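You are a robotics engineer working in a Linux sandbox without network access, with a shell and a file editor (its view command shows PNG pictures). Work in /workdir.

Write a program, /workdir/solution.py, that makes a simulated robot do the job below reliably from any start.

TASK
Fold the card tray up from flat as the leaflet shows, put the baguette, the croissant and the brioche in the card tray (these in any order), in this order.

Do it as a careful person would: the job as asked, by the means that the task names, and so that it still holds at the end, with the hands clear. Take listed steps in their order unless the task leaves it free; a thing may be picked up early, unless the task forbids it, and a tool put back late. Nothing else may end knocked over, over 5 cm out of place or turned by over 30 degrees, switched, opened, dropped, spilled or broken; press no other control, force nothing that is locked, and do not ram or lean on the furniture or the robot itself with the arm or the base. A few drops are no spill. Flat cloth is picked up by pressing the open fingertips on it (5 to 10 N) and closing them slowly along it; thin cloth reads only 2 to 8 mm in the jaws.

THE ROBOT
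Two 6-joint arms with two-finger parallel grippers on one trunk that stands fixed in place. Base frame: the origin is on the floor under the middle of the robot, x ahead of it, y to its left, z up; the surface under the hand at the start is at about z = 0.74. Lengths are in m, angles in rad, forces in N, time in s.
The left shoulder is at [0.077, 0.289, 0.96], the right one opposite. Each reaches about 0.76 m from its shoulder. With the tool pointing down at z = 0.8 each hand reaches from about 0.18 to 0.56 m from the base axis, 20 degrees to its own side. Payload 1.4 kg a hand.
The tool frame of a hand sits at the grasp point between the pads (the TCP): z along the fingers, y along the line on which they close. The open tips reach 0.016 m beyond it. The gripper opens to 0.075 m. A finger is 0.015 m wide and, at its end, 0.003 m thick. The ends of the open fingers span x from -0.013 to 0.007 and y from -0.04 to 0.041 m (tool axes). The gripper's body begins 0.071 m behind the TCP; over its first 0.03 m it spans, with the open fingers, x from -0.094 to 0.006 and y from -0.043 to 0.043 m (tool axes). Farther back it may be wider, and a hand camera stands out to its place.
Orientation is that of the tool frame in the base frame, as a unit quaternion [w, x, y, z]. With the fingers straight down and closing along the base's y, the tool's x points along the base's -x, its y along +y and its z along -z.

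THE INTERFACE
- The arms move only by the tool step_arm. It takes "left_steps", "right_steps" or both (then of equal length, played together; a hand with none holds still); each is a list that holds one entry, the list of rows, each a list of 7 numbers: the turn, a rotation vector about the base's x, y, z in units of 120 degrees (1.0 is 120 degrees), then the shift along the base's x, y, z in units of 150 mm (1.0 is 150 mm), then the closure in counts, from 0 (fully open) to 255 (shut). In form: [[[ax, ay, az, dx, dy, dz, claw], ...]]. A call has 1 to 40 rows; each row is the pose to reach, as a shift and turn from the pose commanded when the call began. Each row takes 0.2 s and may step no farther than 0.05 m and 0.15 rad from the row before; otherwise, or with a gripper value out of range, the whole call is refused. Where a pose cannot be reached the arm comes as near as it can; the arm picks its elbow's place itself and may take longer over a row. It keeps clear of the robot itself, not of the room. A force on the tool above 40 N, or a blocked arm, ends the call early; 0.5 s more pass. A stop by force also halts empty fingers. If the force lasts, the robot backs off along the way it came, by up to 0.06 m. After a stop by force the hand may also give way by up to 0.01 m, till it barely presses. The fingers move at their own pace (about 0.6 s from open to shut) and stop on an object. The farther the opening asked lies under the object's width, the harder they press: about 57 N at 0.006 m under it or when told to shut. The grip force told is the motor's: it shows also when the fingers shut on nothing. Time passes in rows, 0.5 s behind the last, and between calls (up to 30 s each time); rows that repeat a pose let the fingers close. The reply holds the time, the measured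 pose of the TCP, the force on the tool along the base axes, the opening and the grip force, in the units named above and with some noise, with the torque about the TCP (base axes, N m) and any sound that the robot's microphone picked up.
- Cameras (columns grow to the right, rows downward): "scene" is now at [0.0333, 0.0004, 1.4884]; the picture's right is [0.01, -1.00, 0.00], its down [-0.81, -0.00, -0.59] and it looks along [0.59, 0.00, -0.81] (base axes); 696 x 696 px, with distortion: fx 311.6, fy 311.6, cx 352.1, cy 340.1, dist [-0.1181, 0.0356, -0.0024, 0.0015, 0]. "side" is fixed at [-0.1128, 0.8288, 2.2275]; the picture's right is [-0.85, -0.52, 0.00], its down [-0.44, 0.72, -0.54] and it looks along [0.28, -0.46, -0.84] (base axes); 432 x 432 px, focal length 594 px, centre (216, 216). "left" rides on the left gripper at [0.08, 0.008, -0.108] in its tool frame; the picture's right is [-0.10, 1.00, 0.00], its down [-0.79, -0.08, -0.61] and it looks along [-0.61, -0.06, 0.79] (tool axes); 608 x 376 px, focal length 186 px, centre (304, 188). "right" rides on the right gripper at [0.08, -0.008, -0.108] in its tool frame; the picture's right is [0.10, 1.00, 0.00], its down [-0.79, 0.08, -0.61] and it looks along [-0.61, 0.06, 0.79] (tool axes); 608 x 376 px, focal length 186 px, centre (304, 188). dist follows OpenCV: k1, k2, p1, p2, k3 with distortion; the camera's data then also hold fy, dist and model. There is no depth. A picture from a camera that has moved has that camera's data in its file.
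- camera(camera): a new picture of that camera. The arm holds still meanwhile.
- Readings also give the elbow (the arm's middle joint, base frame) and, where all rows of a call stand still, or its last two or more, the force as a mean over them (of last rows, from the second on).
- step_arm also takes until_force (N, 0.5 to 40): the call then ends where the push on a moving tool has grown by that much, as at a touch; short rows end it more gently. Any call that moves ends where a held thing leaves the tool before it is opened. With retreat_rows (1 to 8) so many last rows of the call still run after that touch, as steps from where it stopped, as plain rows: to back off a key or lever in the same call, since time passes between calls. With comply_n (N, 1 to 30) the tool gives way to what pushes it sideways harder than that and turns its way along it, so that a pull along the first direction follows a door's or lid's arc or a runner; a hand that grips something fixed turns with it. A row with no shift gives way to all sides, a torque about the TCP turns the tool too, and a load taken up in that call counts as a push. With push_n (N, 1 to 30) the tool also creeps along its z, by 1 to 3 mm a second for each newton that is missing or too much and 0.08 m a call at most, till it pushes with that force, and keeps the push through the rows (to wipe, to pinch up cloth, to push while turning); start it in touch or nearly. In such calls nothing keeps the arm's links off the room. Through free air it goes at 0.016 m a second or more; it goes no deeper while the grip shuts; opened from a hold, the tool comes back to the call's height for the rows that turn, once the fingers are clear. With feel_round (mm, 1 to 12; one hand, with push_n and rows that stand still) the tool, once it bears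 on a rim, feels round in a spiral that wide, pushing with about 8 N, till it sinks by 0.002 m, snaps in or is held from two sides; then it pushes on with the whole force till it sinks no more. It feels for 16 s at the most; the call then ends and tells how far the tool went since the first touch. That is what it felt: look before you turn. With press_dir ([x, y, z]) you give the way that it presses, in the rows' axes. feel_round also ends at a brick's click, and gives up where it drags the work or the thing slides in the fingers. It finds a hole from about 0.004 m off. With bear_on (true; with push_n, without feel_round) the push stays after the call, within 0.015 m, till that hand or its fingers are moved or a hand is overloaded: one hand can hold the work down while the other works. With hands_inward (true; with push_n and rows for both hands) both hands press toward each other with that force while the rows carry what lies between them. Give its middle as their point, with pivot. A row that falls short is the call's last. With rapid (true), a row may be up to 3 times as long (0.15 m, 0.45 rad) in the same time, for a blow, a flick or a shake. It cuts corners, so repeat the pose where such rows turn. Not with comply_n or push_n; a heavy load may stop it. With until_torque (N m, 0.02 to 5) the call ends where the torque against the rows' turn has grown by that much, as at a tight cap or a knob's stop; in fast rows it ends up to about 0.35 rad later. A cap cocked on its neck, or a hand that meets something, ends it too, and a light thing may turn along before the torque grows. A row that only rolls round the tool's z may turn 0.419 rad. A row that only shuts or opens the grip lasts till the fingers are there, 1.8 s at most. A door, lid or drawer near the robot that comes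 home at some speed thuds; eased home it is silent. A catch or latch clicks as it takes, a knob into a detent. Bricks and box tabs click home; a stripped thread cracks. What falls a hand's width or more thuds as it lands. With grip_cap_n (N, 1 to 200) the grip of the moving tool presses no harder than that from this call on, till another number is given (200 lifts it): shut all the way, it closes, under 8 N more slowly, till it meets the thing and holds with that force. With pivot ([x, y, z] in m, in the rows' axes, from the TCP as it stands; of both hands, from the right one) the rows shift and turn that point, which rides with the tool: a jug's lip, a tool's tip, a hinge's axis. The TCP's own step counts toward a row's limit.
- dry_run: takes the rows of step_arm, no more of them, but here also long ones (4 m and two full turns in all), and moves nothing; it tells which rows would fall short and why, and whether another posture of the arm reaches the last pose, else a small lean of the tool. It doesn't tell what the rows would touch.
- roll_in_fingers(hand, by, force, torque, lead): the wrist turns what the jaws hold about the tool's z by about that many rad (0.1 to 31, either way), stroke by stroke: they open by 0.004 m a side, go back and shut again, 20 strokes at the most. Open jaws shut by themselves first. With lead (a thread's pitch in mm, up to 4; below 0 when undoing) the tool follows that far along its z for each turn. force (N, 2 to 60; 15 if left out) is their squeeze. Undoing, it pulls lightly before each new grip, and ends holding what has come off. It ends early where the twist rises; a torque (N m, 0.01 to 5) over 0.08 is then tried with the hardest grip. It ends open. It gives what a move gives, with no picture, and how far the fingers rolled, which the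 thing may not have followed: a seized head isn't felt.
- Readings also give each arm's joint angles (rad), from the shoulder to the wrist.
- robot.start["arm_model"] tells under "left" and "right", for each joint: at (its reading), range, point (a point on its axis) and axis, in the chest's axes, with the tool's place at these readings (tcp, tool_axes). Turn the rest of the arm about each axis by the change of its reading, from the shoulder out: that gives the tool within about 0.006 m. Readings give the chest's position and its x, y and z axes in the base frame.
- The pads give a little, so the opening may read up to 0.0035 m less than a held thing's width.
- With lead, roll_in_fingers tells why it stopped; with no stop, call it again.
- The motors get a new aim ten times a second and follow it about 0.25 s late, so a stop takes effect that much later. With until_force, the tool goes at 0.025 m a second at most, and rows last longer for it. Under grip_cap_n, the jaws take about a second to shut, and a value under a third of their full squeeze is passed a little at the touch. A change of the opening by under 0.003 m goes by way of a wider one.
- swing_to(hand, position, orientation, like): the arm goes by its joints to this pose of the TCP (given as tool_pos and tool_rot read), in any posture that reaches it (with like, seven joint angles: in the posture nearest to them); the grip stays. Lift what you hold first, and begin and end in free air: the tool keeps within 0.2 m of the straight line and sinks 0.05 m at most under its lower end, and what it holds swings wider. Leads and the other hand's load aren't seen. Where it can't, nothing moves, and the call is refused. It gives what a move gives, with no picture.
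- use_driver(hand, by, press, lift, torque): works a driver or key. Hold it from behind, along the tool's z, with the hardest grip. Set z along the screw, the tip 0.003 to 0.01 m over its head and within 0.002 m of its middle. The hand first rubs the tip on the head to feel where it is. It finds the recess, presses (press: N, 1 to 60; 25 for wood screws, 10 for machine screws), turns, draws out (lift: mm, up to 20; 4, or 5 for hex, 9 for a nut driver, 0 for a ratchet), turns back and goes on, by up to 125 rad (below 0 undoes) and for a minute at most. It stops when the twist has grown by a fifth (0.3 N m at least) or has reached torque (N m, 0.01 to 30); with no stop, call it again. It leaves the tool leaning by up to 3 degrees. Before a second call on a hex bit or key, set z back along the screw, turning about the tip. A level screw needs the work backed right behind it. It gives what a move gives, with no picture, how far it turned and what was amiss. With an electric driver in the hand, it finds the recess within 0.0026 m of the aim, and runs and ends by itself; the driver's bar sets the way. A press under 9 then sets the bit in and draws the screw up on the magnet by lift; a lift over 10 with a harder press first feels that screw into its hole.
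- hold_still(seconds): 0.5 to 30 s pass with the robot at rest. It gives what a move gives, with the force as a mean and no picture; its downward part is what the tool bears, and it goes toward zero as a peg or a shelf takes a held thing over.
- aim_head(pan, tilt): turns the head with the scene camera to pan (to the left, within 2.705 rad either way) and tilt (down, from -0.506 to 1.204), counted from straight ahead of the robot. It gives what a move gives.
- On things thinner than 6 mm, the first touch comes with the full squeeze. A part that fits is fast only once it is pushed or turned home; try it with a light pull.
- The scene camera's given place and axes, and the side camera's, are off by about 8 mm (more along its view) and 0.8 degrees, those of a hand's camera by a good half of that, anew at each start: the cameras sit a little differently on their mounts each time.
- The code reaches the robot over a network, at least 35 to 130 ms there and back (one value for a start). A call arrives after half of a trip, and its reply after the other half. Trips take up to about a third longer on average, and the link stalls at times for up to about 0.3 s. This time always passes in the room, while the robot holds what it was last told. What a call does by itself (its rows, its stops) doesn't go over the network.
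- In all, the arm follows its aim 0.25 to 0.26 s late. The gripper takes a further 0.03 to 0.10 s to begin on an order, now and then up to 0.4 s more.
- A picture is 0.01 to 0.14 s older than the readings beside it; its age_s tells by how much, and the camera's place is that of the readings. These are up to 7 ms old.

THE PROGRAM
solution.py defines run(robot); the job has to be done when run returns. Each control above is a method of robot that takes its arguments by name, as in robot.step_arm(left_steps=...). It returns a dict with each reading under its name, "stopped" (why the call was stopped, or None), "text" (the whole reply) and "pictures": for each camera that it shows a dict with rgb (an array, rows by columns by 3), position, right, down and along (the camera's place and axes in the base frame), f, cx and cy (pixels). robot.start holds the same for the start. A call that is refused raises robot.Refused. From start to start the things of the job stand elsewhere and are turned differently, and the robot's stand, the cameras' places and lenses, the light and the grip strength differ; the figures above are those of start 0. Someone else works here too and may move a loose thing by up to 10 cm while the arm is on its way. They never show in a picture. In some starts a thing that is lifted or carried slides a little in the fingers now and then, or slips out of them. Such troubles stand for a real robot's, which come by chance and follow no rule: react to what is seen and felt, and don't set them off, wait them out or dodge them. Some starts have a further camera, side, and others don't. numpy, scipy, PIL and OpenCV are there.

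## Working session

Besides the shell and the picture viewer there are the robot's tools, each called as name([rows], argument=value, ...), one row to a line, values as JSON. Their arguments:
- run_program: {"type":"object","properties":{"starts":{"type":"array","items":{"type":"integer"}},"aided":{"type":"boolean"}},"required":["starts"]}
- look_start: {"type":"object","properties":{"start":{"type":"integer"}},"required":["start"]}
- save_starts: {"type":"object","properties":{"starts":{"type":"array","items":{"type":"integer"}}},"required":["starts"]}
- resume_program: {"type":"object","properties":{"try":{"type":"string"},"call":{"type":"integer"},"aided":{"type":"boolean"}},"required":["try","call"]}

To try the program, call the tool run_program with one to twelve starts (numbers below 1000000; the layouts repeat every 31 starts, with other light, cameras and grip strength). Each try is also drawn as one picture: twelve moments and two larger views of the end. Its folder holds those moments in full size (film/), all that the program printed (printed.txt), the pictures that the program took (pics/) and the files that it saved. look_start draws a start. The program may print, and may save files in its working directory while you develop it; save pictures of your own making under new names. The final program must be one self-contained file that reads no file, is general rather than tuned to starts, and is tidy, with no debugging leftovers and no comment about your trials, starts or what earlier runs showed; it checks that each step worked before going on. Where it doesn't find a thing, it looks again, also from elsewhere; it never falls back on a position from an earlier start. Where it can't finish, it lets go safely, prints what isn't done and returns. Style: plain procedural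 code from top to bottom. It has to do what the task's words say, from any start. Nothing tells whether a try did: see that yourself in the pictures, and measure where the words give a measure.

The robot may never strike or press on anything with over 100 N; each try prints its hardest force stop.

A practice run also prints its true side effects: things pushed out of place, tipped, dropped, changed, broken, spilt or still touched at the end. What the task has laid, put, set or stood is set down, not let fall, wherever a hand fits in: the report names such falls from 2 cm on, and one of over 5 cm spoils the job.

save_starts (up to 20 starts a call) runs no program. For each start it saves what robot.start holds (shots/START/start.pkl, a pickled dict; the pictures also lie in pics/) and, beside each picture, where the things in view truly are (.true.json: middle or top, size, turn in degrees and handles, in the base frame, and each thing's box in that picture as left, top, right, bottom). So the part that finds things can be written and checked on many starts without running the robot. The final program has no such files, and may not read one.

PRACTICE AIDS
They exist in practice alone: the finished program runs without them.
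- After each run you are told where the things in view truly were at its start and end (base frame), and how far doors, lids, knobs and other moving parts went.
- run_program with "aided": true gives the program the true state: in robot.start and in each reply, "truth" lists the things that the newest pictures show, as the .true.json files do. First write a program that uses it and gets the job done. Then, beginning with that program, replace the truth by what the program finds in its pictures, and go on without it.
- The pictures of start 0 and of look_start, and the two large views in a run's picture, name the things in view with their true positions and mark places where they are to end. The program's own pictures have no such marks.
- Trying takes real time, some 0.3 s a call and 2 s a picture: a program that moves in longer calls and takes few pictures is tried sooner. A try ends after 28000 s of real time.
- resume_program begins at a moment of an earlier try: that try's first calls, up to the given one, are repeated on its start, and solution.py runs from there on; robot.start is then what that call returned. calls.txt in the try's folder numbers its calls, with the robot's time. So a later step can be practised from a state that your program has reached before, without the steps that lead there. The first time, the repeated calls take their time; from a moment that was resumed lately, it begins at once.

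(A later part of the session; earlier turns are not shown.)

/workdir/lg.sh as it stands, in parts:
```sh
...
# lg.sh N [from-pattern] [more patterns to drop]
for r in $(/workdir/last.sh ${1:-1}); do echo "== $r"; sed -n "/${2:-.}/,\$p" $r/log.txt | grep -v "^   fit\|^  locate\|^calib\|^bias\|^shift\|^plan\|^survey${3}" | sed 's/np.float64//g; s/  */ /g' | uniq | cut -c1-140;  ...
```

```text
truly, at the start (base frame, m): card tray middle [0.413, 0.098, 0.741], turned -84.0 degrees; baguette middle [0.496, -0.276, 0.77], turned -59.0 degrees; card tray inside top [0.417, 0.098, 0.742], turned -84.0 degrees; croissant middle [0.587, -0.426, 0.771], turned -59.0 degrees; brioche middle [0.515, -0.365, 0.78], turned -59.0 degrees; card tray front wall middle [0.303, 0.086, 0.741], turned to 0.0 degrees (shut 90.0, open 0.0); card tray right front ear middle [0.32, -0.061, 0.741], turned to 0.0 degrees (shut 90.0, open 0.0); card tray right outer wall middle [0.427, -0.035, 0.741], turned to 0.0 degrees (shut 90.0, open 0.0); card tray right wall top middle [0.43, -0.059, 0.741], turned to 0.0 degrees (shut 90.0, open 0.0); card tray right inner wall middle [0.432, -0.083, 0.741], turned to 0.0 degrees (shut 90.0, open 0.0); card tray left front ear middle [0.289, 0.233, 0.741], turned to 0.0 degrees (shut 90.0, open 0.0); card tray left outer wall middle [0.4, 0.23, 0.741], turned to 0.0 degrees (shut 90.0, open 0.0); card tray left wall top middle [0.397, 0.254, 0.741], turned to 0.0 degrees (shut 90.0, open 0.0); card tray back wall middle [0.523, 0.109, 0.741], turned to 0.0 degrees (shut 90.0, open 0.0); card tray right back ear middle [0.537, -0.038, 0.741], turned to 0.0 degrees (shut 90.0, open 0.0); card tray left inner wall middle [0.394, 0.278, 0.741], turned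 to 0.0 degrees (shut 90.0, open 0.0)
truly, at the end (base frame, m): card tray middle [0.385, 0.041, 0.741], turned -87.0 degrees; baguette middle [0.425, 0.039, 0.76], turned 1.0 degrees; card tray inside top [0.389, 0.042, 0.742], turned -87.0 degrees; croissant middle [0.347, 0.091, 0.761], turned 19.0 degrees; brioche middle [0.354, -0.024, 0.77], turned -71.0 degrees; card tray left front ear middle [0.329, 0.147, 0.764], turned to 89.6 degrees (shut 90.0, open 0.0); wooden bread board middle [0.546, -0.358, 0.746], turned -59.0 degrees; card tray left wall top middle [0.379, 0.15, 0.785], turned to 88.3 degrees (shut 90.0, open 0.0); card tray left outer wall middle [0.379, 0.152, 0.763], turned to 89.3 degrees (shut 90.0, open 0.0); card tray left inner wall middle [0.379, 0.147, 0.764], turned to 90.8 degrees (shut 90.0, open 0.0)
truly, parts that move: card tray front wall turns from 90 (shut) to 0 (open) degrees: 0 at the start, 0 to 143.6 on the way, 86.1 at the end; card tray right front ear turns from 90 (shut) to 0 (open) degrees: 0 at the start, -12.9 to 153.8 on the way, 89.6 at the end; card tray right outer wall turns from 90 (shut) to 0 (open) degrees: 0 at the start, -0.1 to 89.7 on the way, 89.3 at the end; card tray right wall top turns from 90 (shut) to 0 (open) degrees: 0 at the start, 0 to 135.8 on the way, 89.7 at the end; card tray right inner wall turns from 90 (shut) to 0 (open) degrees: 0 at the start, -6.2 to 107 on the way, 89.3 at the end; card tray left front ear turns from 90 (shut) to 0 (open) degrees: 0 at the start, -15 to 167.4 on the way, 89.6 at the end; card tray left outer wall turns from 90 (shut) to 0 (open) degrees: 0 at the start, -3 to 90.6 on the way, 89.3 at the end; card tray left wall top turns from 90 (shut) to 0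 (open) degrees: 0 at the start, -0.4 to 135.9 on the way, 88.3 at the end
Done: the tray is folded and the three breads are in it.

start 23: the program ran to its end; ended at 818 s after 731 calls; force stops 0; side effects: brioche is still touched; picture: runs/086_start23/film.png
truly, at the start (base frame, m): card tray middle [0.502, 0.284, 0.741], turned -98.0 degrees; baguette middle [0.501, -0.147, 0.77], turned 98.0 degrees; card tray inside top [0.506, 0.283, 0.742], turned -98.0 degrees; croissant middle [0.477, 0.026, 0.771], turned 98.0 degrees; brioche middle [0.519, -0.058, 0.78], turned 98.0 degrees; card tray right front ear middle [0.374, 0.152, 0.741], turned to 0.0 degrees (shut 90.0, open 0.0); card tray front wall middle [0.392, 0.299, 0.741], turned to 0.0 degrees (shut 90.0, open 0.0); card tray right outer wall middle [0.484, 0.152, 0.741], turned to 0.0 degrees (shut 90.0, open 0.0); card tray right wall top middle [0.481, 0.128, 0.741], turned to 0.0 degrees (shut 90.0, open 0.0); card tray right inner wall middle [0.477, 0.104, 0.741], turned to 0.0 degrees (shut 90.0, open 0.0); card tray left front ear middle [0.414, 0.445, 0.741], turned to 0.0 degrees (shut 90.0, open 0.0); card tray right back ear middle [0.59, 0.122, 0.741], turned to 0.0 degrees (shut 90.0, open 0.0); card tray left outer wall middle [0.52, 0.416, 0.741], turned to 0.0 degrees (shut 90.0, open 0.0); card tray back wall middle [0.612, 0.269, 0.741], turned to 0.0 degrees (shut 90.0, open 0.0); card tray left wall top middle [0.523, 0.44, 0.741], turned to 0.0 degrees (shut 90.0, open 0.0); wooden bread board middle [0.489, -0.06, 0.746], turned 98.0 degrees
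truly, at the end (base frame, m): card tray middle [0.448, 0.221, 0.741], turned -91.0 degrees; baguette middle [0.513, -0.152, 0.77], turned 99.0 degrees; card tray inside top [0.452, 0.221, 0.742], turned -91.0 degrees; croissant middle [0.411, 0.27, 0.761], turned 178.0 degrees; brioche middle [0.454, -0.607, 0.841], turned 70.0 degrees; card tray left front ear middle [0.399, 0.33, 0.764], turned to 89.6 degrees (shut 90.0, open 0.0); card tray left wall top middle [0.449, 0.329, 0.785], turned to 88.7 degrees (shut 90.0, open 0.0); card tray left outer wall middle [0.449, 0.332, 0.763], turned to 89.3 degrees (shut 90.0, open 0.0); card tray left inner wall middle [0.449, 0.327, 0.763], turned to 90.4 degrees (shut 90.0, open 0.0); card tray front wall middle [0.358, 0.222, 0.763], turned to 86.1 degrees (shut 90.0, open 0.0); card tray left back ear middle [0.5, 0.329, 0.764], turned to 89.6 degrees (shut 90.0, open 0.0); card tray right front ear middle [0.396, 0.113, 0.764], turned to 89.6 degrees (shut 90.0, open 0.0)
truly, parts that move: card tray right front ear turns from 90 (shut) to 0 (open) degrees: 0 at the start, -6 to 149.5 on the way, 89.6 at the end; card tray front wall turns from 90 (shut) to 0 (open) degrees: 0 at the start, 0 to 140.2 on the way, 86.1 at the end; card tray right outer wall turns from 90 (shut) to 0 (open) degrees: 0 at the start, -0.1 to 90.6 on the way, 89.3 at the end; card tray right wall top turns from 90 (shut) to 0 (open) degrees: 0 at the start, -0.1 to 121.1 on the way, 87.5 at the end; card tray right inner wall turns from 90 (shut) to 0 (open) degrees: 0 at the start, -5.8 to 109.8 on the way, 91.5 at the end; card tray left front ear turns from 90 (shut) to 0 (open) degrees: 0 at the start, -7.3 to 166.3 on the way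, 89.6 at the end; card tray right back ear turns from 90 (shut) to 0 (open) degrees: 0 at the start, -17.8 to 160.2 on the way, 89.6 at the end; card tray left outer wall turns from 90 (shut) to 0 (open) degrees: 0 at the start, -1 to 90.6 on the way, 89.3 at the end
Not done: no bread is in it; stopped in row 19 (right hand): the arm was blocked; the commanded pose is now the measured one

start 7: the program ran to its end; ended at 907 s after 837 calls; force stops 0; side effects: none; picture: runs/086_start7/film.png
truly, at the start (base frame, m): card tray middle [0.507, 0.244, 0.741], turned -63.0 degrees; baguette middle [0.555, -0.245, 0.77], turned 167.0 degrees; card tray inside top [0.511, 0.246, 0.742], turned -63.0 degrees; croissant middle [0.384, -0.204, 0.771], turned 167.0 degrees; brioche middle [0.478, -0.196, 0.78], turned 167.0 degrees; wooden bread board middle [0.469, -0.224, 0.746], turned 167.0 degrees; card tray front wall middle [0.409, 0.194, 0.741], turned to 0.0 degrees (shut 90.0, open 0.0); card tray left front ear middle [0.343, 0.327, 0.741], turned to 0.0 degrees (shut 90.0, open 0.0); card tray right front ear middle [0.477, 0.063, 0.741], turned to 0.0 degrees (shut 90.0, open 0.0); card tray left outer wall middle [0.448, 0.363, 0.741], turned to 0.0 degrees (shut 90.0, open 0.0); card tray left wall top middle [0.437, 0.385, 0.741], turned to 0.0 degrees (shut 90.0, open 0.0); card tray left inner wall middle [0.426, 0.406, 0.741], turned to 0.0 degrees (shut 90.0, open 0.0); card tray right outer wall middle [0.567, 0.126, 0.741], turned to 0.0 degrees (shut 90.0, open 0.0); card tray right wall top middle [0.578, 0.104, 0.741], turned to 0.0 degrees (shut 90.0, open 0.0); card tray right inner wall middle [0.589, 0.083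, 0.741], turned to 0.0 degrees (shut 90.0, open 0.0); card tray back wall middle [0.606, 0.294, 0.741], turned to 0.0 degrees (shut 90.0, open 0.0)
truly, at the end (base frame, m): card tray middle [0.401, 0.071, 0.741], turned -85.0 degrees; baguette middle [0.444, 0.063, 0.76], turned -172.0 degrees; card tray inside top [0.405, 0.072, 0.742], turned -85.0 degrees; croissant middle [0.353, 0.095, 0.761], turned -176.0 degrees; brioche middle [0.385, -0.004, 0.77], turned -97.0 degrees; card tray left front ear middle [0.342, 0.175, 0.764], turned to 89.7 degrees (shut 90.0, open 0.0); card tray left wall top middle [0.392, 0.18, 0.785], turned to 88.2 degrees (shut 90.0, open 0.0); card tray left outer wall middle [0.391, 0.182, 0.763], turned to 89.3 degrees (shut 90.0, open 0.0); card tray left inner wall middle [0.392, 0.177, 0.764], turned to 90.8 degrees (shut 90.0, open 0.0); wooden bread board middle [0.469, -0.224, 0.746], turned 167.0 degrees; card tray left back ear middle [0.442, 0.184, 0.764], turned to 89.7 degrees (shut 90.0, open 0.0)
truly, parts that move: card tray front wall turns from 90 (shut) to 0 (open) degrees: 0 at the start, 0 to 145.5 on the way, 86.2 at the end; card tray left front ear turns from 90 (shut) to 0 (open) degrees: 0 at the start, -19.3 to 168.6 on the way, 89.7 at the end; card tray right front ear turns from 90 (shut) to 0 (open) degrees: 0 at the start, -18.7 to 154.8 on the way, 89.7 at the end; card tray left outer wall turns from 90 (shut) to 0 (open) degrees: 0 at the start, -6.1 to 90.7 on the way, 89.3 at the end; card tray left wall top turns from 90 (shut) to 0 (open) degrees: 0 at the start, -0.2 to 129 on the way, 88.2 at the end; card tray left inner wall turns from 90 (shut) to 0 (open) degrees: 0 at the start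, -6.6 to 108.6 on the way, 90.8 at the end; card tray right outer wall turns from 90 (shut) to 0 (open) degrees: 0 at the start, -0.1 to 90.7 on the way, 89.3 at the end; card tray right wall top turns from 90 (shut) to 0 (open) degrees: 0 at the start, -0.1 to 125.6 on the way, 88.1 at the end
Done: the tray is folded and the three breads are in it.

start 4: the program ran to its end; ended at 941 s after 828 calls; force stops 0; side effects: none; picture: runs/086_start4/film.png
truly, at the start (base frame, m): card tray middle [0.522, 0.214, 0.741], turned -105.0 degrees; baguette middle [0.444, -0.098, 0.77], turned -55.0 degrees; card tray inside top [0.526, 0.213, 0.742], turned -105.0 degrees; croissant middle [0.543, -0.242, 0.771], turned -55.0 degrees; brioche middle [0.468, -0.185, 0.78], turned -55.0 degrees; card tray right front ear middle [0.378, 0.1, 0.741], turned to 0.0 degrees (shut 90.0, open 0.0); card tray front wall middle [0.415, 0.243, 0.741], turned to 0.0 degrees (shut 90.0, open 0.0); card tray right outer wall middle [0.487, 0.086, 0.741], turned to 0.0 degrees (shut 90.0, open 0.0); card tray right wall top middle [0.481, 0.062, 0.741], turned to 0.0 degrees (shut 90.0, open 0.0); card tray right inner wall middle [0.474, 0.039, 0.741], turned to 0.0 degrees (shut 90.0, open 0.0); card tray left front ear middle [0.456, 0.386, 0.741], turned to 0.0 degrees (shut 90.0, open 0.0); card tray right back ear middle [0.588, 0.043, 0.741], turned to 0.0 degrees (shut 90.0, open 0.0); card tray left outer wall middle [0.557, 0.342, 0.741], turned to 0.0 degrees (shut 90.0, open 0.0); card tray back wall middle [0.629, 0.185, 0.741], turned to 0.0 degrees (shut 90.0, open 0.0); card tray left wall top middle [0.563, 0.366, 0.741], turned to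 0.0 degrees (shut 90.0, open 0.0); card tray left inner wall middle [0.57, 0.389, 0.741], turned to 0.0 degrees (shut 90.0, open 0.0)
truly, at the end (base frame, m): card tray middle [0.398, 0.132, 0.741], turned -91.0 degrees; baguette middle [0.439, 0.144, 0.76], turned -180.0 degrees; card tray inside top [0.402, 0.132, 0.742], turned -91.0 degrees; croissant middle [0.353, 0.164, 0.761], turned 8.0 degrees; brioche middle [0.353, 0.061, 0.77], turned 37.0 degrees; card tray left front ear middle [0.349, 0.241, 0.764], turned to 89.6 degrees (shut 90.0, open 0.0); card tray left wall top middle [0.4, 0.241, 0.785], turned to 88.0 degrees (shut 90.0, open 0.0); card tray left outer wall middle [0.4, 0.243, 0.763], turned to 89.3 degrees (shut 90.0, open 0.0); card tray left inner wall middle [0.4, 0.238, 0.764], turned to 91.1 degrees (shut 90.0, open 0.0); card tray left back ear middle [0.45, 0.24, 0.764], turned to 89.7 degrees (shut 90.0, open 0.0); card tray front wall middle [0.308, 0.133, 0.763], turned to 86.0 degrees (shut 90.0, open 0.0)
truly, parts that move: card tray right front ear turns from 90 (shut) to 0 (open) degrees: 0 at the start, -5 to 159.1 on the way, 89.6 at the end; card tray front wall turns from 90 (shut) to 0 (open) degrees: 0 at the start, 0 to 139.8 on the way, 86 at the end; card tray right outer wall turns from 90 (shut) to 0 (open) degrees: 0 at the start, 0 to 90.6 on the way, 89.3 at the end; card tray right wall top turns from 90 (shut) to 0 (open) degrees: 0 at the start, 0 to 135.3 on the way, 90.2 at the end; card tray right inner wall turns from 90 (shut) to 0 (open) degrees: 0 at the start, -6.2 to 107 on the way, 88.9 at the end; card tray left front ear turns from 90 (shut) to 0 (open) degrees: 0 at the start, -5.3 to 163.6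 on the way, 89.6 at the end; card tray right back ear turns from 90 (shut) to 0 (open) degrees: 0 at the start, -14.2 to 162.8 on the way, 89.7 at the end; card tray left outer wall turns from 90 (shut) to 0 (open) degrees: 0 at the start, -4.1 to 90.6 on the way, 89.3 at the end
Done: the tray is folded and the three breads are in it.

start 3: the program ran to its end; ended at 130 s after 225 calls; force stops 0; side effects: none; picture: runs/086_start3/film.png
truly, at the start (base frame, m): card tray middle [0.419, 0.308, 0.741], turned -104.0 degrees; baguette middle [0.431, -0.199, 0.77], turned 0.0 degrees; card tray inside top [0.423, 0.307, 0.742], turned -104.0 degrees; croissant middle [0.606, -0.2, 0.771], turned 0.0 degrees; brioche middle [0.516, -0.23, 0.78], turned 0.0 degrees; card tray right wall top middle [0.381, 0.155, 0.741], turned to 0.0 degrees (shut 90.0, open 0.0); card tray right outer wall middle [0.387, 0.179, 0.741], turned to 0.0 degrees (shut 90.0, open 0.0); card tray right inner wall middle [0.376, 0.132, 0.741], turned to 0.0 degrees (shut 90.0, open 0.0); card tray right front ear middle [0.278, 0.19, 0.741], turned to 0.0 degrees (shut 90.0, open 0.0); card tray right back ear middle [0.49, 0.138, 0.741], turned to 0.0 degrees (shut 90.0, open 0.0); card tray front wall middle [0.312, 0.334, 0.741], turned to 0.0 degrees (shut 90.0, open 0.0); card tray back wall middle [0.526, 0.281, 0.741], turned to 0.0 degrees (shut 90.0, open 0.0); card tray left outer wall middle [0.451, 0.437, 0.741], turned to 0.0 degrees (shut 90.0, open 0.0); card tray left wall top middle [0.457, 0.461, 0.741], turned to 0.0 degrees (shut 90.0, open 0.0); card tray left front ear middle [0.349, 0.478, 0.741], turned to 0.0 degrees (shut 90.0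, open 0.0); card tray left back ear middle [0.56, 0.426, 0.741], turned to 0.0 degrees (shut 90.0, open 0.0)
truly, at the end (base frame, m): card tray middle [0.365, 0.141, 0.741], turned -90.0 degrees; baguette middle [0.431, -0.199, 0.77], turned 0.0 degrees; card tray inside top [0.369, 0.141, 0.742], turned -90.0 degrees; croissant middle [0.606, -0.2, 0.771], turned 0.0 degrees; brioche middle [0.516, -0.23, 0.78], turned 0.0 degrees; card tray left front ear middle [0.257, 0.29, 0.741], turned to 0.1 degrees (shut 90.0, open 0.0); card tray left inner wall middle [0.366, 0.323, 0.741], turned to -0.0 degrees (shut 90.0, open 0.0); card tray left wall top middle [0.366, 0.299, 0.741], turned to 0.4 degrees (shut 90.0, open 0.0); card tray left outer wall middle [0.366, 0.274, 0.741], turned to 0.0 degrees (shut 90.0, open 0.0); card tray left back ear middle [0.475, 0.289, 0.741], turned to 0.0 degrees (shut 90.0, open 0.0); card tray front wall middle [0.255, 0.142, 0.741], turned to 0.1 degrees (shut 90.0, open 0.0)
truly, parts that move: card tray right wall top turns from 90 (shut) to 0 (open) degrees: 0 at the start, 0 to 0.3 on the way, 0.3 at the end; card tray right outer wall turns from 90 (shut) to 0 (open) degrees: 0 at the start, -0.1 to 0.1 on the way, 0.1 at the end; card tray right inner wall turns from 90 (shut) to 0 (open) degrees: 0 at the start, 0 to 0 on the way, 0 at the end; card tray right front ear turns from 90 (shut) to 0 (open) degrees: 0 at the start, 0 to 0 on the way, 0 at the end; card tray right back ear turns from 90 (shut) to 0 (open) degrees: 0 at the start, 0 to 0 on the way, 0 at the end; card tray front wall turns from 90 (shut) to 0 (open) degrees: 0 at the start, 0 to 0.1 on the way, 0.1 at the end; card tray back wall turns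 from 90 (shut) to 0 (open) degrees: 0 at the start, 0 to 0.1 on the way, 0.1 at the end; card tray left outer wall turns from 90 (shut) to 0 (open) degrees: 0 at the start, 0 to 0 on the way, 0 at the end
Not done: the tray is not folded; no bread is in it; the two hands cannot both reach the tray

start 8: the program ran to its end; ended at 908 s after 792 calls; force stops 0; side effects: none; picture: runs/086_start8/film.png
truly, at the start (base frame, m): card tray middle [0.503, 0.098, 0.741], turned -88.0 degrees; baguette middle [0.477, -0.307, 0.77], turned -14.0 degrees; card tray inside top [0.507, 0.098, 0.742], turned -88.0 degrees; croissant middle [0.647, -0.35, 0.771], turned -14.0 degrees; brioche middle [0.553, -0.357, 0.78], turned -14.0 degrees; card tray front wall middle [0.392, 0.093, 0.741], turned to 0.0 degrees (shut 90.0, open 0.0); card tray right front ear middle [0.4, -0.055, 0.741], turned to 0.0 degrees (shut 90.0, open 0.0); card tray left front ear middle [0.388, 0.241, 0.741], turned to 0.0 degrees (shut 90.0, open 0.0); card tray right outer wall middle [0.508, -0.035, 0.741], turned to 0.0 degrees (shut 90.0, open 0.0); card tray right wall top middle [0.509, -0.06, 0.741], turned to 0.0 degrees (shut 90.0, open 0.0); card tray right inner wall middle [0.51, -0.083, 0.741], turned to 0.0 degrees (shut 90.0, open 0.0); card tray left outer wall middle [0.497, 0.23, 0.741], turned to 0.0 degrees (shut 90.0, open 0.0); card tray left wall top middle [0.496, 0.255, 0.741], turned to 0.0 degrees (shut 90.0, open 0.0); card tray left inner wall middle [0.495, 0.279, 0.741], turned to 0.0 degrees (shut 90.0, open 0.0); card tray back wall middle [0.613, 0.102, 0.741], turned to 0.0 degrees (shut 90.0, open 0.0); card tray right back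 ear middle [0.618, -0.046, 0.741], turned to 0.0 degrees (shut 90.0, open 0.0)
truly, at the end (base frame, m): card tray middle [0.406, 0.043, 0.741], turned -90.0 degrees; baguette middle [0.452, 0.039, 0.76], turned 0.0 degrees; card tray inside top [0.41, 0.043, 0.742], turned -90.0 degrees; croissant middle [0.361, 0.096, 0.761], turned 13.0 degrees; brioche middle [0.365, -0.025, 0.77], turned 78.0 degrees; card tray left front ear middle [0.355, 0.151, 0.765], turned to 89.6 degrees (shut 90.0, open 0.0); card tray left wall top middle [0.405, 0.151, 0.785], turned to 88.6 degrees (shut 90.0, open 0.0); card tray left outer wall middle [0.405, 0.154, 0.763], turned to 89.3 degrees (shut 90.0, open 0.0); card tray left inner wall middle [0.405, 0.149, 0.764], turned to 90.5 degrees (shut 90.0, open 0.0); wooden bread board middle [0.566, -0.33, 0.746], turned -15.0 degrees; card tray left back ear middle [0.455, 0.152, 0.764], turned to 89.7 degrees (shut 90.0, open 0.0)
truly, parts that move: card tray front wall turns from 90 (shut) to 0 (open) degrees: 0 at the start, 0 to 147.3 on the way, 85.2 at the end; card tray right front ear turns from 90 (shut) to 0 (open) degrees: 0 at the start, -24.1 to 152.2 on the way, 89.7 at the end; card tray left front ear turns from 90 (shut) to 0 (open) degrees: 0 at the start, -24.3 to 166.6 on the way, 89.6 at the end; card tray right outer wall turns from 90 (shut) to 0 (open) degrees: 0 at the start, -0.1 to 90.3 on the way, 89.3 at the end; card tray right wall top turns from 90 (shut) to 0 (open) degrees: 0 at the start, 0 to 131.5 on the way, 89.1 at the end; card tray right inner wall turns from 90 (shut) to 0 (open) degrees: 0 at the start, -6 to 108.3 on the way, 90 at the end; card tray left outer wall turns from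 90 (shut) to 0 (open) degrees: 0 at the start, -5.2 to 90.1 on the way, 89.3 at the end; card tray left wall top turns from 90 (shut) to 0 (open) degrees: 0 at the start, -0.3 to 129.8 on the way, 88.6 at the end
Done: the tray is folded and the three breads are in it.

start 19: the program ran to its end; ended at 824 s after 759 calls; force stops 0; side effects: none; picture: runs/086_start19/film.png
truly, at the start (base frame, m): card tray middle [0.473, 0.135, 0.741], turned -120.0 degrees; baguette middle [0.541, -0.405, 0.77], turned 130.0 degrees; card tray inside top [0.477, 0.133, 0.742], turned -120.0 degrees; croissant middle [0.428, -0.271, 0.771], turned 130.0 degrees; brioche middle [0.508, -0.32, 0.78], turned 130.0 degrees; card tray right front ear middle [0.304, 0.062, 0.741], turned to 0.0 degrees (shut 90.0, open 0.0); card tray right outer wall middle [0.406, 0.02, 0.741], turned to 0.0 degrees (shut 90.0, open 0.0); card tray right wall top middle [0.393, -0.001, 0.741], turned to 0.0 degrees (shut 90.0, open 0.0); card tray right inner wall middle [0.381, -0.022, 0.741], turned to 0.0 degrees (shut 90.0, open 0.0); card tray front wall middle [0.378, 0.191, 0.741], turned to 0.0 degrees (shut 90.0, open 0.0); card tray right back ear middle [0.492, -0.048, 0.741], turned to 0.0 degrees (shut 90.0, open 0.0); card tray back wall middle [0.569, 0.079, 0.741], turned to 0.0 degrees (shut 90.0, open 0.0); card tray left front ear middle [0.454, 0.317, 0.741], turned to 0.0 degrees (shut 90.0, open 0.0); card tray left outer wall middle [0.54, 0.249, 0.741], turned to 0.0 degrees (shut 90.0, open 0.0); card tray left wall top middle [0.553, 0.27, 0.741], turned to 0.0 degrees (shut 90.0, open 0.0); card tray left inner wall middle [0.565, 0.291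, 0.741], turned to 0.0 degrees (shut 90.0, open 0.0)
truly, at the end (base frame, m): card tray middle [0.409, 0.042, 0.741], turned -89.0 degrees; baguette middle [0.445, 0.043, 0.76], turned 180.0 degrees; card tray inside top [0.413, 0.042, 0.742], turned -89.0 degrees; croissant middle [0.363, 0.089, 0.761], turned 169.0 degrees; brioche middle [0.37, -0.029, 0.77], turned 140.0 degrees; wooden bread board middle [0.486, -0.34, 0.746], turned 130.0 degrees; card tray left front ear middle [0.356, 0.15, 0.764], turned to 89.6 degrees (shut 90.0, open 0.0); card tray left wall top middle [0.406, 0.151, 0.785], turned to 88.6 degrees (shut 90.0, open 0.0); card tray left outer wall middle [0.406, 0.153, 0.763], turned to 89.3 degrees (shut 90.0, open 0.0); card tray left inner wall middle [0.406, 0.148, 0.763], turned to 90.5 degrees (shut 90.0, open 0.0)
truly, parts that move: card tray right front ear turns from 90 (shut) to 0 (open) degrees: 0 at the start, -14.1 to 161.1 on the way, 89.6 at the end; card tray right outer wall turns from 90 (shut) to 0 (open) degrees: 0 at the start, -0.1 to 90.6 on the way, 89.3 at the end; card tray right wall top turns from 90 (shut) to 0 (open) degrees: 0 at the start, -0.1 to 135.4 on the way, 89.7 at the end; card tray right inner wall turns from 90 (shut) to 0 (open) degrees: 0 at the start, -5.9 to 109.8 on the way, 89.3 at the end; card tray front wall turns from 90 (shut) to 0 (open) degrees: 0 at the start, 0 to 144.2 on the way, 86.1 at the end; card tray right back ear turns from 90 (shut) to 0 (open) degrees: 0 at the start, -16.9 to 166 on the way, 89.7 at the end; card tray back wall turns from 90 (shut) to 0 (open) degrees: 0 at the start, 0 to 144.7 on the way, 86.4 at the end; card tray left front ear turns from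 90 (shut) to 0 (open) degrees: 0 at the start, -16.1 to 165.3 on the way, 89.6 at the end
Not done: no bread is in it; the tray is not to be seen

start 22: the program ran to its end; ended at 843 s after 766 calls; force stops 0; side effects: none; picture: runs/086_start22/film.png
truly, at the start (base frame, m): card tray middle [0.374, 0.143, 0.741], turned -122.0 degrees; baguette middle [0.558, -0.408, 0.77], turned 142.0 degrees; card tray inside top [0.377, 0.141, 0.742], turned -122.0 degrees; croissant middle [0.419, -0.301, 0.771], turned 142.0 degrees; brioche middle [0.508, -0.332, 0.78], turned 142.0 degrees; card tray right outer wall middle [0.304, 0.03, 0.741], turned to 0.0 degrees (shut 90.0, open 0.0); card tray right front ear middle [0.203, 0.074, 0.741], turned to 0.0 degrees (shut 90.0, open 0.0); card tray right wall top middle [0.291, 0.009, 0.741], turned to 0.0 degrees (shut 90.0, open 0.0); card tray right inner wall middle [0.278, -0.012, 0.741], turned to 0.0 degrees (shut 90.0, open 0.0); card tray front wall middle [0.28, 0.201, 0.741], turned to 0.0 degrees (shut 90.0, open 0.0); card tray right back ear middle [0.389, -0.041, 0.741], turned to 0.0 degrees (shut 90.0, open 0.0); card tray back wall middle [0.468, 0.084, 0.741], turned to 0.0 degrees (shut 90.0, open 0.0); card tray left outer wall middle [0.444, 0.256, 0.741], turned to 0.0 degrees (shut 90.0, open 0.0); card tray left front ear middle [0.359, 0.326, 0.741], turned to 0.0 degrees (shut 90.0, open 0.0); card tray left wall top middle [0.456, 0.276, 0.741], turned to 0.0 degrees (shut 90.0, open 0.0); card tray left inner wall middle [0.469, 0.297, 0.741], turned to 0.0 degrees (shut 90.0, open 0.0)
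truly, at the end (base frame, m): card tray middle [0.388, 0.037, 0.741], turned -89.0 degrees; baguette middle [0.431, 0.038, 0.76], turned -178.0 degrees; card tray inside top [0.392, 0.037, 0.742], turned -89.0 degrees; croissant middle [0.342, 0.082, 0.761], turned 170.0 degrees; brioche middle [0.352, -0.037, 0.77], turned 175.0 degrees; wooden bread board middle [0.488, -0.354, 0.746], turned 142.0 degrees; card tray left front ear middle [0.335, 0.144, 0.764], turned to 89.6 degrees (shut 90.0, open 0.0); card tray left wall top middle [0.385, 0.145, 0.785], turned to 88.9 degrees (shut 90.0, open 0.0); card tray left outer wall middle [0.385, 0.148, 0.763], turned to 89.3 degrees (shut 90.0, open 0.0); card tray left inner wall middle [0.385, 0.143, 0.763], turned to 90.2 degrees (shut 90.0, open 0.0)
truly, parts that move: card tray right outer wall turns from 90 (shut) to 0 (open) degrees: 0 at the start, -0.1 to 90.8 on the way, 89.3 at the end; card tray right front ear turns from 90 (shut) to 0 (open) degrees: 0 at the start, -7.9 to 157 on the way, 89.6 at the end; card tray right wall top turns from 90 (shut) to 0 (open) degrees: 0 at the start, 0 to 138.1 on the way, 89.8 at the end; card tray right inner wall turns from 90 (shut) to 0 (open) degrees: 0 at the start, -5.8 to 108.6 on the way, 89.3 at the end; card tray front wall turns from 90 (shut) to 0 (open) degrees: 0 at the start, 0 to 141.2 on the way, 86 at the end; card tray right back ear turns from 90 (shut) to 0 (open) degrees: 0 at the start, -17.2 to 164.3 on the way, 89.7 at the end; card tray back wall turns from 90 (shut) to 0 (open) degrees: 0 at the start, 0 to 144.9 on the way, 86.8 at the end; card tray left outer wall turns from 90 (shut) to 0 (open) degrees: 0 at the start, -3.8 to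 90.6 on the way, 89.3 at the end
Done: the tray is folded and the three breads are in it.

start 28: the program ran to its end; ended at 945 s after 833 calls; force stops 1, the hardest at 40 N; side effects: none; picture: runs/086_start28/film.png
truly, at the start (base frame, m): card tray middle [0.447, 0.168, 0.741], turned -99.0 degrees; baguette middle [0.433, -0.254, 0.77], turned 7.0 degrees; card tray inside top [0.451, 0.168, 0.742], turned -99.0 degrees; croissant middle [0.606, -0.232, 0.771], turned 7.0 degrees; brioche middle [0.522, -0.273, 0.78], turned 7.0 degrees; card tray right front ear middle [0.317, 0.039, 0.741], turned to 0.0 degrees (shut 90.0, open 0.0); card tray right outer wall middle [0.427, 0.037, 0.741], turned to 0.0 degrees (shut 90.0, open 0.0); card tray front wall middle [0.338, 0.185, 0.741], turned to 0.0 degrees (shut 90.0, open 0.0); card tray right wall top middle [0.423, 0.013, 0.741], turned to 0.0 degrees (shut 90.0, open 0.0); card tray right inner wall middle [0.419, -0.011, 0.741], turned to 0.0 degrees (shut 90.0, open 0.0); card tray right back ear middle [0.532, 0.006, 0.741], turned to 0.0 degrees (shut 90.0, open 0.0); card tray back wall middle [0.556, 0.152, 0.741], turned to 0.0 degrees (shut 90.0, open 0.0); card tray left front ear middle [0.361, 0.331, 0.741], turned to 0.0 degrees (shut 90.0, open 0.0); card tray left outer wall middle [0.467, 0.3, 0.741], turned to 0.0 degrees (shut 90.0, open 0.0); card tray left wall top middle [0.471, 0.324, 0.741], turned to 0.0 degrees (shut 90.0, open 0.0); card tray left inner wall middle [0.474, 0.348, 0.741], turned to 0.0 degrees (shut 90.0, open 0.0)
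truly, at the end (base frame, m): card tray middle [0.405, 0.038, 0.741], turned -89.0 degrees; baguette middle [0.443, 0.034, 0.76], turned -179.0 degrees; card tray inside top [0.409, 0.038, 0.742], turned -89.0 degrees; croissant middle [0.365, 0.074, 0.761], turned 13.0 degrees; brioche middle [0.364, -0.033, 0.77], turned -167.0 degrees; card tray left front ear middle [0.352, 0.145, 0.765], turned to 89.6 degrees (shut 90.0, open 0.0); card tray left wall top middle [0.402, 0.146, 0.785], turned to 88.4 degrees (shut 90.0, open 0.0); card tray left outer wall middle [0.402, 0.149, 0.763], turned to 89.3 degrees (shut 90.0, open 0.0); card tray left inner wall middle [0.403, 0.144, 0.764], turned to 90.7 degrees (shut 90.0, open 0.0); wooden bread board middle [0.52, -0.243, 0.746], turned 7.0 degrees
truly, parts that move: card tray right front ear turns from 90 (shut) to 0 (open) degrees: 0 at the start, -10.2 to 158.3 on the way, 89.7 at the end; card tray right outer wall turns from 90 (shut) to 0 (open) degrees: 0 at the start, -0.1 to 91.1 on the way, 89.3 at the end; card tray front wall turns from 90 (shut) to 0 (open) degrees: 0 at the start, 0 to 142.3 on the way, 85.3 at the end; card tray right wall top turns from 90 (shut) to 0 (open) degrees: 0 at the start, -0.1 to 136.2 on the way, 89.9 at the end; card tray right inner wall turns from 90 (shut) to 0 (open) degrees: 0 at the start, -6 to 107.2 on the way, 89.2 at the end; card tray right back ear turns from 90 (shut) to 0 (open) degrees: 0 at the start, -20.6 to 168.2 on the way, 89.7 at the end; card tray back wall turns from 90 (shut) to 0 (open) degrees: 0 at the start, 0 to 145 on the way, 87.1 at the end; card tray left front ear turns from 90 (shut) to 0 (open) degrees: 0 at the start, -12 to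 168 on the way, 89.6 at the end
Done: the tray is folded and the three breads are in it.
```

```bash
cd /workdir && diff -rq src dev/src_086; for s in 16 29 24 1 23 7 4 8 19 22 28; do echo "== $s: $(grep -c '^shift' runs/086_start$s/log.txt) shifts; $(grep -c nudge runs/086_start$s/log.txt) nudges; $(grep CLICKS runs/086_start$s/log.txt | tr '\n' ' ')"; grep 'TROUBLE\|again' runs/086_start$s/log.txt | cut -c1-150 | uniq -c; done; echo; grep -v '^   fit' runs/086_start3/log.txt | uniq -c | cut -c1-150 | head -40
```

```text
== 16: 10 shifts; 0 nudges; CLICKS 2 CLICKS 2 
== 29: 15 shifts; 0 nudges; CLICKS 2 CLICKS 2 
      1 TROUBLE fold_wall the tray is not where it was
      1 TROUBLE fold_wall the tray is not to be seen
== 24: 12 shifts; 0 nudges; CLICKS 2 CLICKS 2 
== 1: 10 shifts; 0 nudges; CLICKS 2 CLICKS 2 
== 23: 13 shifts; 0 nudges; CLICKS 2 CLICKS 2 
      1 TROUBLE a pose is out of reach
== 7: 14 shifts; 11 nudges; CLICKS 2 CLICKS 2 
      2 TROUBLE fold_wall a pose is out of reach
== 4: 10 shifts; 0 nudges; CLICKS 2 CLICKS 2 
      3 TROUBLE the tray is not where it was
== 8: 12 shifts; 4 nudges; CLICKS 2 CLICKS 2 
      1 TROUBLE the baguette is not in the fingers
== 19: 13 shifts; 1 nudges; CLICKS 2 CLICKS 2 
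== 22: 13 shifts; 0 nudges; CLICKS 2 CLICKS 2 
== 28: 12 shifts; 0 nudges; CLICKS 2 CLICKS 2 
      1 TROUBLE fold_wall stopped in row 3 (left hand): the force on the tool passed its limit at 40 N (the readings are from after the stop); the commanded p
      1 TROUBLE the tray is not where it was

      1 survey [0.4283 0.3035 0.741 ] -13.7 edge 0.259 board (array([ 0.5275, -0.205 ]), 0) [0.519, -0.2, 0.746]
      1     #3  tray [0.419, 0.308, 0.741] -104.0 tilt 0 
      1 STEP first_look ()
      1 calib left [ 0.0011  0.002  -0.0084]
      1   locate left [0.4206 0.3117 0.7417] [-0.1 -3.1  0.4]
      1 bias [-0.0077  0.0082  0.0031] 0.25875000000000004
      1 survey [0.4206 0.3117 0.741 ] -13.7 edge 0.251 board (array([ 0.52  , -0.1975]), 0) [0.519, -0.2, 0.746]
      1     #12  tray [0.419, 0.308, 0.741] -104.0 tilt 0 
      1 shift [0.37  0.145] [-0.0506 -0.1667] 13.71104530115204
      1 plan 1.15 [ 0.    -0.18   0.001] [16. -8. 15.]
      1 calib right [ 0.0035 -0.0002 -0.0004]
      1   locate right [0.414  0.3215 0.7473] [ 2.1 -1.2 -3.3]
      1   locate left [0.4182 0.3155 0.7419] [ 1.2 -2.6  0.1]
      1 survey [0.3627 0.1727 0.741 ] -0.0 edge 0.254 board (array([ 0.52  , -0.1975]), 0) [0.519, -0.2, 0.746]
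      1     #30  tray [0.36, 0.169, 0.741] -90.0 tilt 0 
      1 shift [0.37  0.145] [ 0.0073 -0.0277] 0.04242984044743634
      1 plan 1.11 [ 0.    -0.14   0.001] [ 15. -10.   1.]
      1   locate right [0.3563 0.1787 0.7461] [ 1.7 -1.3 -3.6]
      1   locate left [0.3621 0.1716 0.7422] [-0.  -2.9  0. ]
      1 survey [0.3697 0.1459 0.741 ] 0.2 edge 0.254 board (array([ 0.52  , -0.1975]), 0) [0.519, -0.2, 0.746]
      1     #42  tray [0.366, 0.142, 0.741] -90.0 tilt 0 
      1 shift [0.37  0.145] [ 0.0003 -0.0009] -0.22054684837296332
      1 STEP fold_wall (-1,)
      1 plan 0.07 [ 0.02  -0.09   0.001] [25.  0.  0.]
      1 (0, 0) (0, 50) (0.04, 22, 58)
      1   locate right [0.3617 0.1525 0.7462] [ 1.1 -1.  -3.3]
      1 hold [ 18.5 -91.8  -0.5] [3.5, -1.7, 18.5]
      1   locate left [0.3691 0.145  0.74  ] [-0.2 -2.8  0.2]
      1   NOTE left hand out of reach, approached as far as the arm can: row 6 (row 6: the arm would meet the robot's body; short by 0.005 m and 0.0 r
      1 TROUBLE fold_wall a pose is out of reach
      1 survey [0.3688 0.1451 0.741 ] -0.0 edge 0.254 board (array([ 0.52  , -0.1975]), 0) [0.519, -0.2, 0.746]
      1     #58  tray [0.365, 0.141, 0.741] -90.0 tilt 0 
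      1 shift [0.37  0.145] [ 0.0012 -0.0001] 0.01899929020167236
      1 STEP fold_wall (-1,)
      6 plan: body
      1 TROUBLE fold_wall the two hands cannot both reach the tray
      1 survey [0.3689 0.1451 0.741 ] 0.0 edge 0.254 board (array([ 0.52  , -0.1975]), 0) [0.519, -0.2, 0.746]
      1     #63  tray [0.365, 0.141, 0.741] -90.0 tilt 0 
      1 shift [0.375 0.145] [ 0.0061 -0.0001] -0.0052695634606504125
      1 STEP fold_wall (-1,)
```

```bash
cd /workdir && sed -n '/STEP clear_up/,$p' runs/086_start23/log.txt | grep -v '^   fit\|^plan\|^shift\|gripped' | sed 's/  */ /g; s/np.float64//g; s/array//g' | cut -c1-170 | head -60
```

```text
STEP clear_up ()
 locate left [0.381 0.1599 0.7517] [-2.5 -2.7 5.4]
survey [0.4368 0.2089 0.741 ] -1.8 edge 0.344 board (([ 0.4975, -0.1875]), -81) [0.509, -0.191, 0.746]
 #316 tray [0.435, 0.204, 0.741] -91.0 tilt 0 F=86 B=86 RFe=90 RBe=90 LFe=90 LBe=90 Ro=89 Rt=88 Ri=92 Lo=89 Lt=89 Li=90
 locate right [0.4282 0.217 0.757 ] [ 2.7 -2.6 -0.9]
 locate left [0.4366 0.2063 0.7485] [-3.4 -3.1 3.8]
survey [0.4505 0.2251 0.741 ] -1.4 edge 0.346 board (([ 0.4975, -0.1875]), -81) [0.509, -0.191, 0.746]
 #328 tray [0.449, 0.219, 0.741] -91.0 tilt 0 F=86 B=86 RFe=90 RBe=90 LFe=90 LBe=90 Ro=89 Rt=88 Ri=92 Lo=89 Lt=89 Li=90
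push right 5 [-0.015 0.1325] [([ 0.0779, -0.56 , -0.001 ]), ([ 0.0555, -0.3982, -0.001 ])]
 touch [ 71.5 -562.3 -7.7] [ 77.915 -559.9848 -1. ] 0.0748 [-1.4, 0.6, 6.3]
 pushed [ 62.1 -407.5 -5.8] [ 0.0682 5.8018 -6.201 ]
survey [0.4505 0.2253 0.741 ] -1.5 edge 0.346 board (([ 0.49 , -0.055]), -82) [0.499, -0.057, 0.746]
 #336 tray [0.449, 0.219, 0.741] -91.0 tilt 0 F=86 B=86 RFe=90 RBe=90 LFe=90 LBe=90 Ro=89 Rt=88 Ri=92 Lo=89 Lt=89 Li=90
survey [0.4505 0.2254 0.741 ] -1.4 edge 0.346 board (([ 0.49 , -0.055]), -82) [0.499, -0.057, 0.746]
 #337 tray [0.449, 0.219, 0.741] -91.0 tilt 0 F=86 B=86 RFe=90 RBe=90 LFe=90 LBe=90 Ro=89 Rt=88 Ri=92 Lo=89 Lt=89 Li=90
 bread baguette 0.8 [ 0.505 -0.1475] 8 [0.513, -0.152, 0.77] 99.0
 bread croissant 0.67 [0.475 0.0175] 16 [0.486, 0.02, 0.771] 99.0
 bread brioche 0.8 [ 0.525 -0.0625] -84 [0.529, -0.064, 0.78] 99.0
 option baguette left 3.84 [ 0. 9.4 -40. -18. ] [ 0. -90. -40. -12.]
 option croissant left 0.27 [ 0. 17.4 -8. -6. ] [ 0 90 -8 -6]
 option brioche left 1.42 [ 0. 300. -32. 0.] [ 0 -90 -32 0]
 option brioche right 1.48 [ 0. 0. -24. 0.] [ 0. 90. -32. -6.]
BREAD croissant left
 option croissant left 0.27 [ 0. 17.4 -8. -6. ] [ 0 90 -8 -6]
 see 0.69 0.94 [ 2.7948 -12.5003] 0 [0.4775 0.005 ]
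 true [0.486, 0.02, 0.771] 99.0
 option croissant left 0.79 [ 0. 17.4 -8. -6. ] [ 0 90 -8 -6]
 see 0.64 0.94 [-0.9796 2.9563] 0 [0.48 0.0075]
 true [0.486, 0.02, 0.771] 99.0
 touch [ 38.4 -215.4 19.3] [ 40.3715 -217.7795 16.8817] 0.075 [-7.6, 4.3, 6.5]
 see 0.49 0.94 [-5.8595 2.5107] 6 [0.4775 0.01 ]
 locate left [0.4614 0.2329 0.7411] [-2.9 -3.2 3.5]
 see 0.49 0.94 [ 3.4656 -1.1428] -6 [0.405 0.255]
 touch [-46. 35. 6.6] [-38.8275 35.3625 4.8209] 0.0419 [-2.5, 0.0, 12.8]
 let go 0.0577 0.0
survey [0.4491 0.227 0.741 ] -1.4 edge 0.346 board (([ 0.49 , -0.055]), -82) [0.499, -0.057, 0.746]
 #362 tray [0.448, 0.221, 0.741] -91.0 tilt 0 F=86 B=86 RFe=90 RBe=90 LFe=90 LBe=90 Ro=89 Rt=88 Ri=92 Lo=89 Lt=89 Li=90
 bread baguette 0.79 [ 0.505 -0.1475] 8 [0.513, -0.152, 0.77] 99.0
 bread croissant 0.39 [0.415 0.26 ] -85 [0.411, 0.27, 0.761] 178.0
 bread brioche 0.78 [ 0.525 -0.0625] -84 [0.529, -0.064, 0.78] 99.0
 option baguette left 3.84 [ 0. 9.4 -40. -18. ] [ 0. -90. -40. -12.]
 option brioche left 1.42 [ 0. 300. -32. 0.] [ 0 -90 -32 0]
 option brioche right 1.48 [ 0. 0. -24. 0.] [ 0. 90. -32. -6.]
BREAD brioche right
 option brioche right 1.48 [ 0. 0. -24. 0.] [ 0. 90. -32. -6.]
 see 0.5 0.94 [5.7842 1.9586] 0 [ 0.5275 -0.06 ]
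 true [0.529, -0.064, 0.78] 99.0
 touch [ 92.3 -284. 13.3] [ 99.394 -284.6664 13. ] 0.0749 [-8.5, -3.5, 7.0]
 see 0.29 0.94 [-4.6173 4.7931] 0 [ 0.5275 -0.055 ]
 locate right [0.4153 0.2278 0.7426] [ 2.3 -2.5 -0.7]
 see 0.45 0.94 [ 0.3702 -2.4839] 3 [0.4525 0.1675]
 NOTE stopped in row 9 (right hand): the arm was blocked; the commanded pose is now the measured one
 NOTE right hand out of reach, approached as far as the arm can: row 1 (row 1: joint 3 at its end (1 is at the shoulder); short by 0.005 m and 0.017 rad)
TROUBLE a pose is out of reach
 NOTE stopped in row 19 (right hand): the arm was blocked; the commanded pose is now the measured one
```

```bash
cd /workdir && sed -n '/STEP fold_wall/,$p' runs/086_start3/log.txt | grep -v '^   fit' | uniq -c | sed 's/  */ /g' | cut -c1-140 | sed -n '14,40p'; for s in 28 7 29; do echo == $s; grep -v '^   fit' runs/086_start$s/log.txt | grep -B7 -A2 'TROUBLE fold_wall' | sed 's/  */ /g; s/array//g' | cut -c1-165; done; grep -h "out of reach" runs/086_start7/calls.txt runs/086_start3/calls.txt | cut -c1-300 | head
```

```text
 1 TROUBLE fold_wall the two hands cannot both reach the tray
 1 survey [0.3689 0.1451 0.741 ] 0.0 edge 0.254 board (array([ 0.52 , -0.1975]), 0) [0.519, -0.2, 0.746]
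 1 #63 tray [0.365, 0.141, 0.741] -90.0 tilt 0 
 1 shift [0.375 0.145] [ 0.0061 -0.0001] -0.0052695634606504125
 1 STEP fold_wall (-1,)
 6 plan: body
 1 TROUBLE fold_wall the two hands cannot both reach the tray
 1 survey [0.3688 0.1451 0.741 ] -0.0 edge 0.254 board (array([ 0.52 , -0.1975]), 0) [0.519, -0.2, 0.746]
 1 #68 tray [0.365, 0.141, 0.741] -90.0 tilt 0 
 1 shift [0.375 0.145] [ 0.0062 -0.0001] 0.015368054081748895
 1 STEP fold_wall (-1,)
 6 plan: body
 1 TROUBLE fold_wall the two hands cannot both reach the tray
 1 survey [0.3688 0.145 0.741 ] -0.0 edge 0.254 board (array([ 0.52 , -0.1975]), 0) [0.519, -0.2, 0.746]
 1 #73 tray [0.365, 0.141, 0.741] -90.0 tilt 0 
 1 shift [0.375 0.145] [0.0062 0. ] 0.007404765650988534
 1 STEP fold_wall (-1,)
 6 plan: body
 1 TROUBLE fold_wall the two hands cannot both reach the tray
== 28
 rise [64.4 48.2] [-1.9 2.9] 0.0 LBe=35
 free [93.1 75.2] [0.2 3.7] 0.0 LBe=12
 shut 4,3.6 40,4.1 w 36.0 roll 1 [ 7. -0. 0.] 51.0 17.4 
 rolled -7,-2.3 17,24.7 w 36.0 roll 48 [3. 0. 4.] 51.4 16.0 B=48
 shut -1,3.0 35,3.1 w 36.0 roll 0 [ 6. -1. -1.] 51.0 16.6 B=18 LBe=8
 rolled -8,-3.9 16,22.8 w 36.0 roll 48 [ 3. -0. 1.] 51.0 17.1 B=65
 NOTE stopped in row 3 (left hand): the force on the tool passed its limit at 40 N (the readings are from after the stop); the commanded pose is now the measured one
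TROUBLE fold_wall stopped in row 3 (left hand): the force on the tool passed its limit at 40 N (the readings are from after the stop); the commanded pose is now the 
survey [0.388 0.1131 0.741 ] -0.5 edge 0.294 board (([ 0.5075, -0.24 ]), 8) [0.52, -0.243, 0.746]
 #143 tray [0.389, 0.111, 0.741] -90.0 tilt 0 F=84 B=30 RFe=-1 LFe=-2 LBe=4 Lo=1
== 7
 locate right [0.5051 0.2565 0.7568] [ 3.1 -3.6 3.8]
 locate left [0.5064 0.244 0.7414] [ 0.1 -0.6 1.7]
 nudge right 0.091
 nudge right 0.091
 nudge right 0.091
 nudge right 0.091
 NOTE right hand out of reach, approached as far as the arm can: row 34 (row 34: the arm would meet the robot's body; short by 0.009 m and 0.0 rad)
TROUBLE fold_wall a pose is out of reach
survey [0.3857 0.1672 0.741 ] 7.9 edge 0.294 board (([ 0.4575, -0.22 ]), -14) [0.469, -0.224, 0.746]
 #29 tray [0.386, 0.165, 0.741] -81.0 tilt 0 
--
 rolled -1,8.3 20,34.0 w 33.2 roll 51 [-3. -0. 9.] 46.4 18.7 B=80 Lo=-6 Lt=4
 NOTE stopped in row 7 (left hand): the held thing left the tool; the commanded pose is now the measured one
 NOTE stopped in row 2 (left hand): the held thing left the tool; the commanded pose is now the measured one
 shut 9,7.2 33,7.6 w 24.8 roll 1 [1. 1. 0.] 0.8 1.9 B=46 LBe=0 Lo=1 Lt=0
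 faces 9,15.0 10,15.1 w 1.1 roll 2 [6. 0. 1.] 56.0 0.8 B=92 LBe=3
 rolled -5,13.7 -4,14.6 w 1.1 roll 51 [1. 1. 6.] 56.0 0.9 B=140 RBe=-2 LBe=-1
 NOTE left hand out of reach, approached as far as the arm can: row 1 (row 1: the arm can't take that pose from this posture; short by 0.0 m and 0.052 rad)
TROUBLE fold_wall a pose is out of reach
survey [0.3882 0.1485 0.741 ] -0.0 edge 0.294 board (([ 0.4575, -0.22 ]), -14) [0.469, -0.224, 0.746]
 #145 tray [0.389, 0.147, 0.741] -89.0 tilt 0 F=85 B=72 RFe=-7 RBe=-1 LFe=-2 LBe=2
== 29
 lift [80.6 3.1] [-10.7 3.5] 0.0 LBe=3
 rise [63.2 50.2] [-1.6 2.8] 0.0 LBe=37
 free [93.8 75.3] [0. 3.] 0.0 LBe=13
 shut 7,3.7 42,4.7 w 35.8 roll 2 [8. 0. 1.] 50.8 18.9 B=2
 rolled -14,-6.6 10,19.6 w 35.8 roll 47 [2. 2. 2.] 51.0 18.9 B=47
 shut 8,2.4 30,2.6 w 22.2 roll 0 [ 6. -0. -1.] 0.0 18.9 B=13 LBe=-0
 faces -2,6.1 -2,6.1 w 0.0 roll 0 [ 6. 0. -3.] 37.5 19.3 LBe=5
TROUBLE fold_wall the tray is not where it was
survey [0.3778 0.1391 0.741 ] 4.0 edge 0.349 board (([ 0.565, -0.17 ]), 47) [0.567, -0.165, 0.746]
 #133 tray [0.376, 0.146, 0.741] -86.0 tilt 0 F=80 B=14 RFe=-1 LBe=7 Ro=1 Lo=1
shift [0.3866 0.135 ] [ 0.0088 -0.0041] -4.0244853360526225
plan 1.11 [ 0. -0.14 0.001] [ 15. -10. -3.]
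 locate right [0.367 0.1513 0.7474] [ 1. 0.8 -1.3]
 locate left [0.3718 0.1424 0.7443] [-0.5 4.2 1.2]
TROUBLE fold_wall the tray is not to be seen
survey [0.3862 0.1342 0.741 ] -0.1 edge 0.349 board (([ 0.565, -0.17 ]), 47) [0.567, -0.165, 0.746]
 #162 tray [0.385, 0.142, 0.741] -90.0 tilt 0 F=80 B=15 RFe=-1 LBe=7
```

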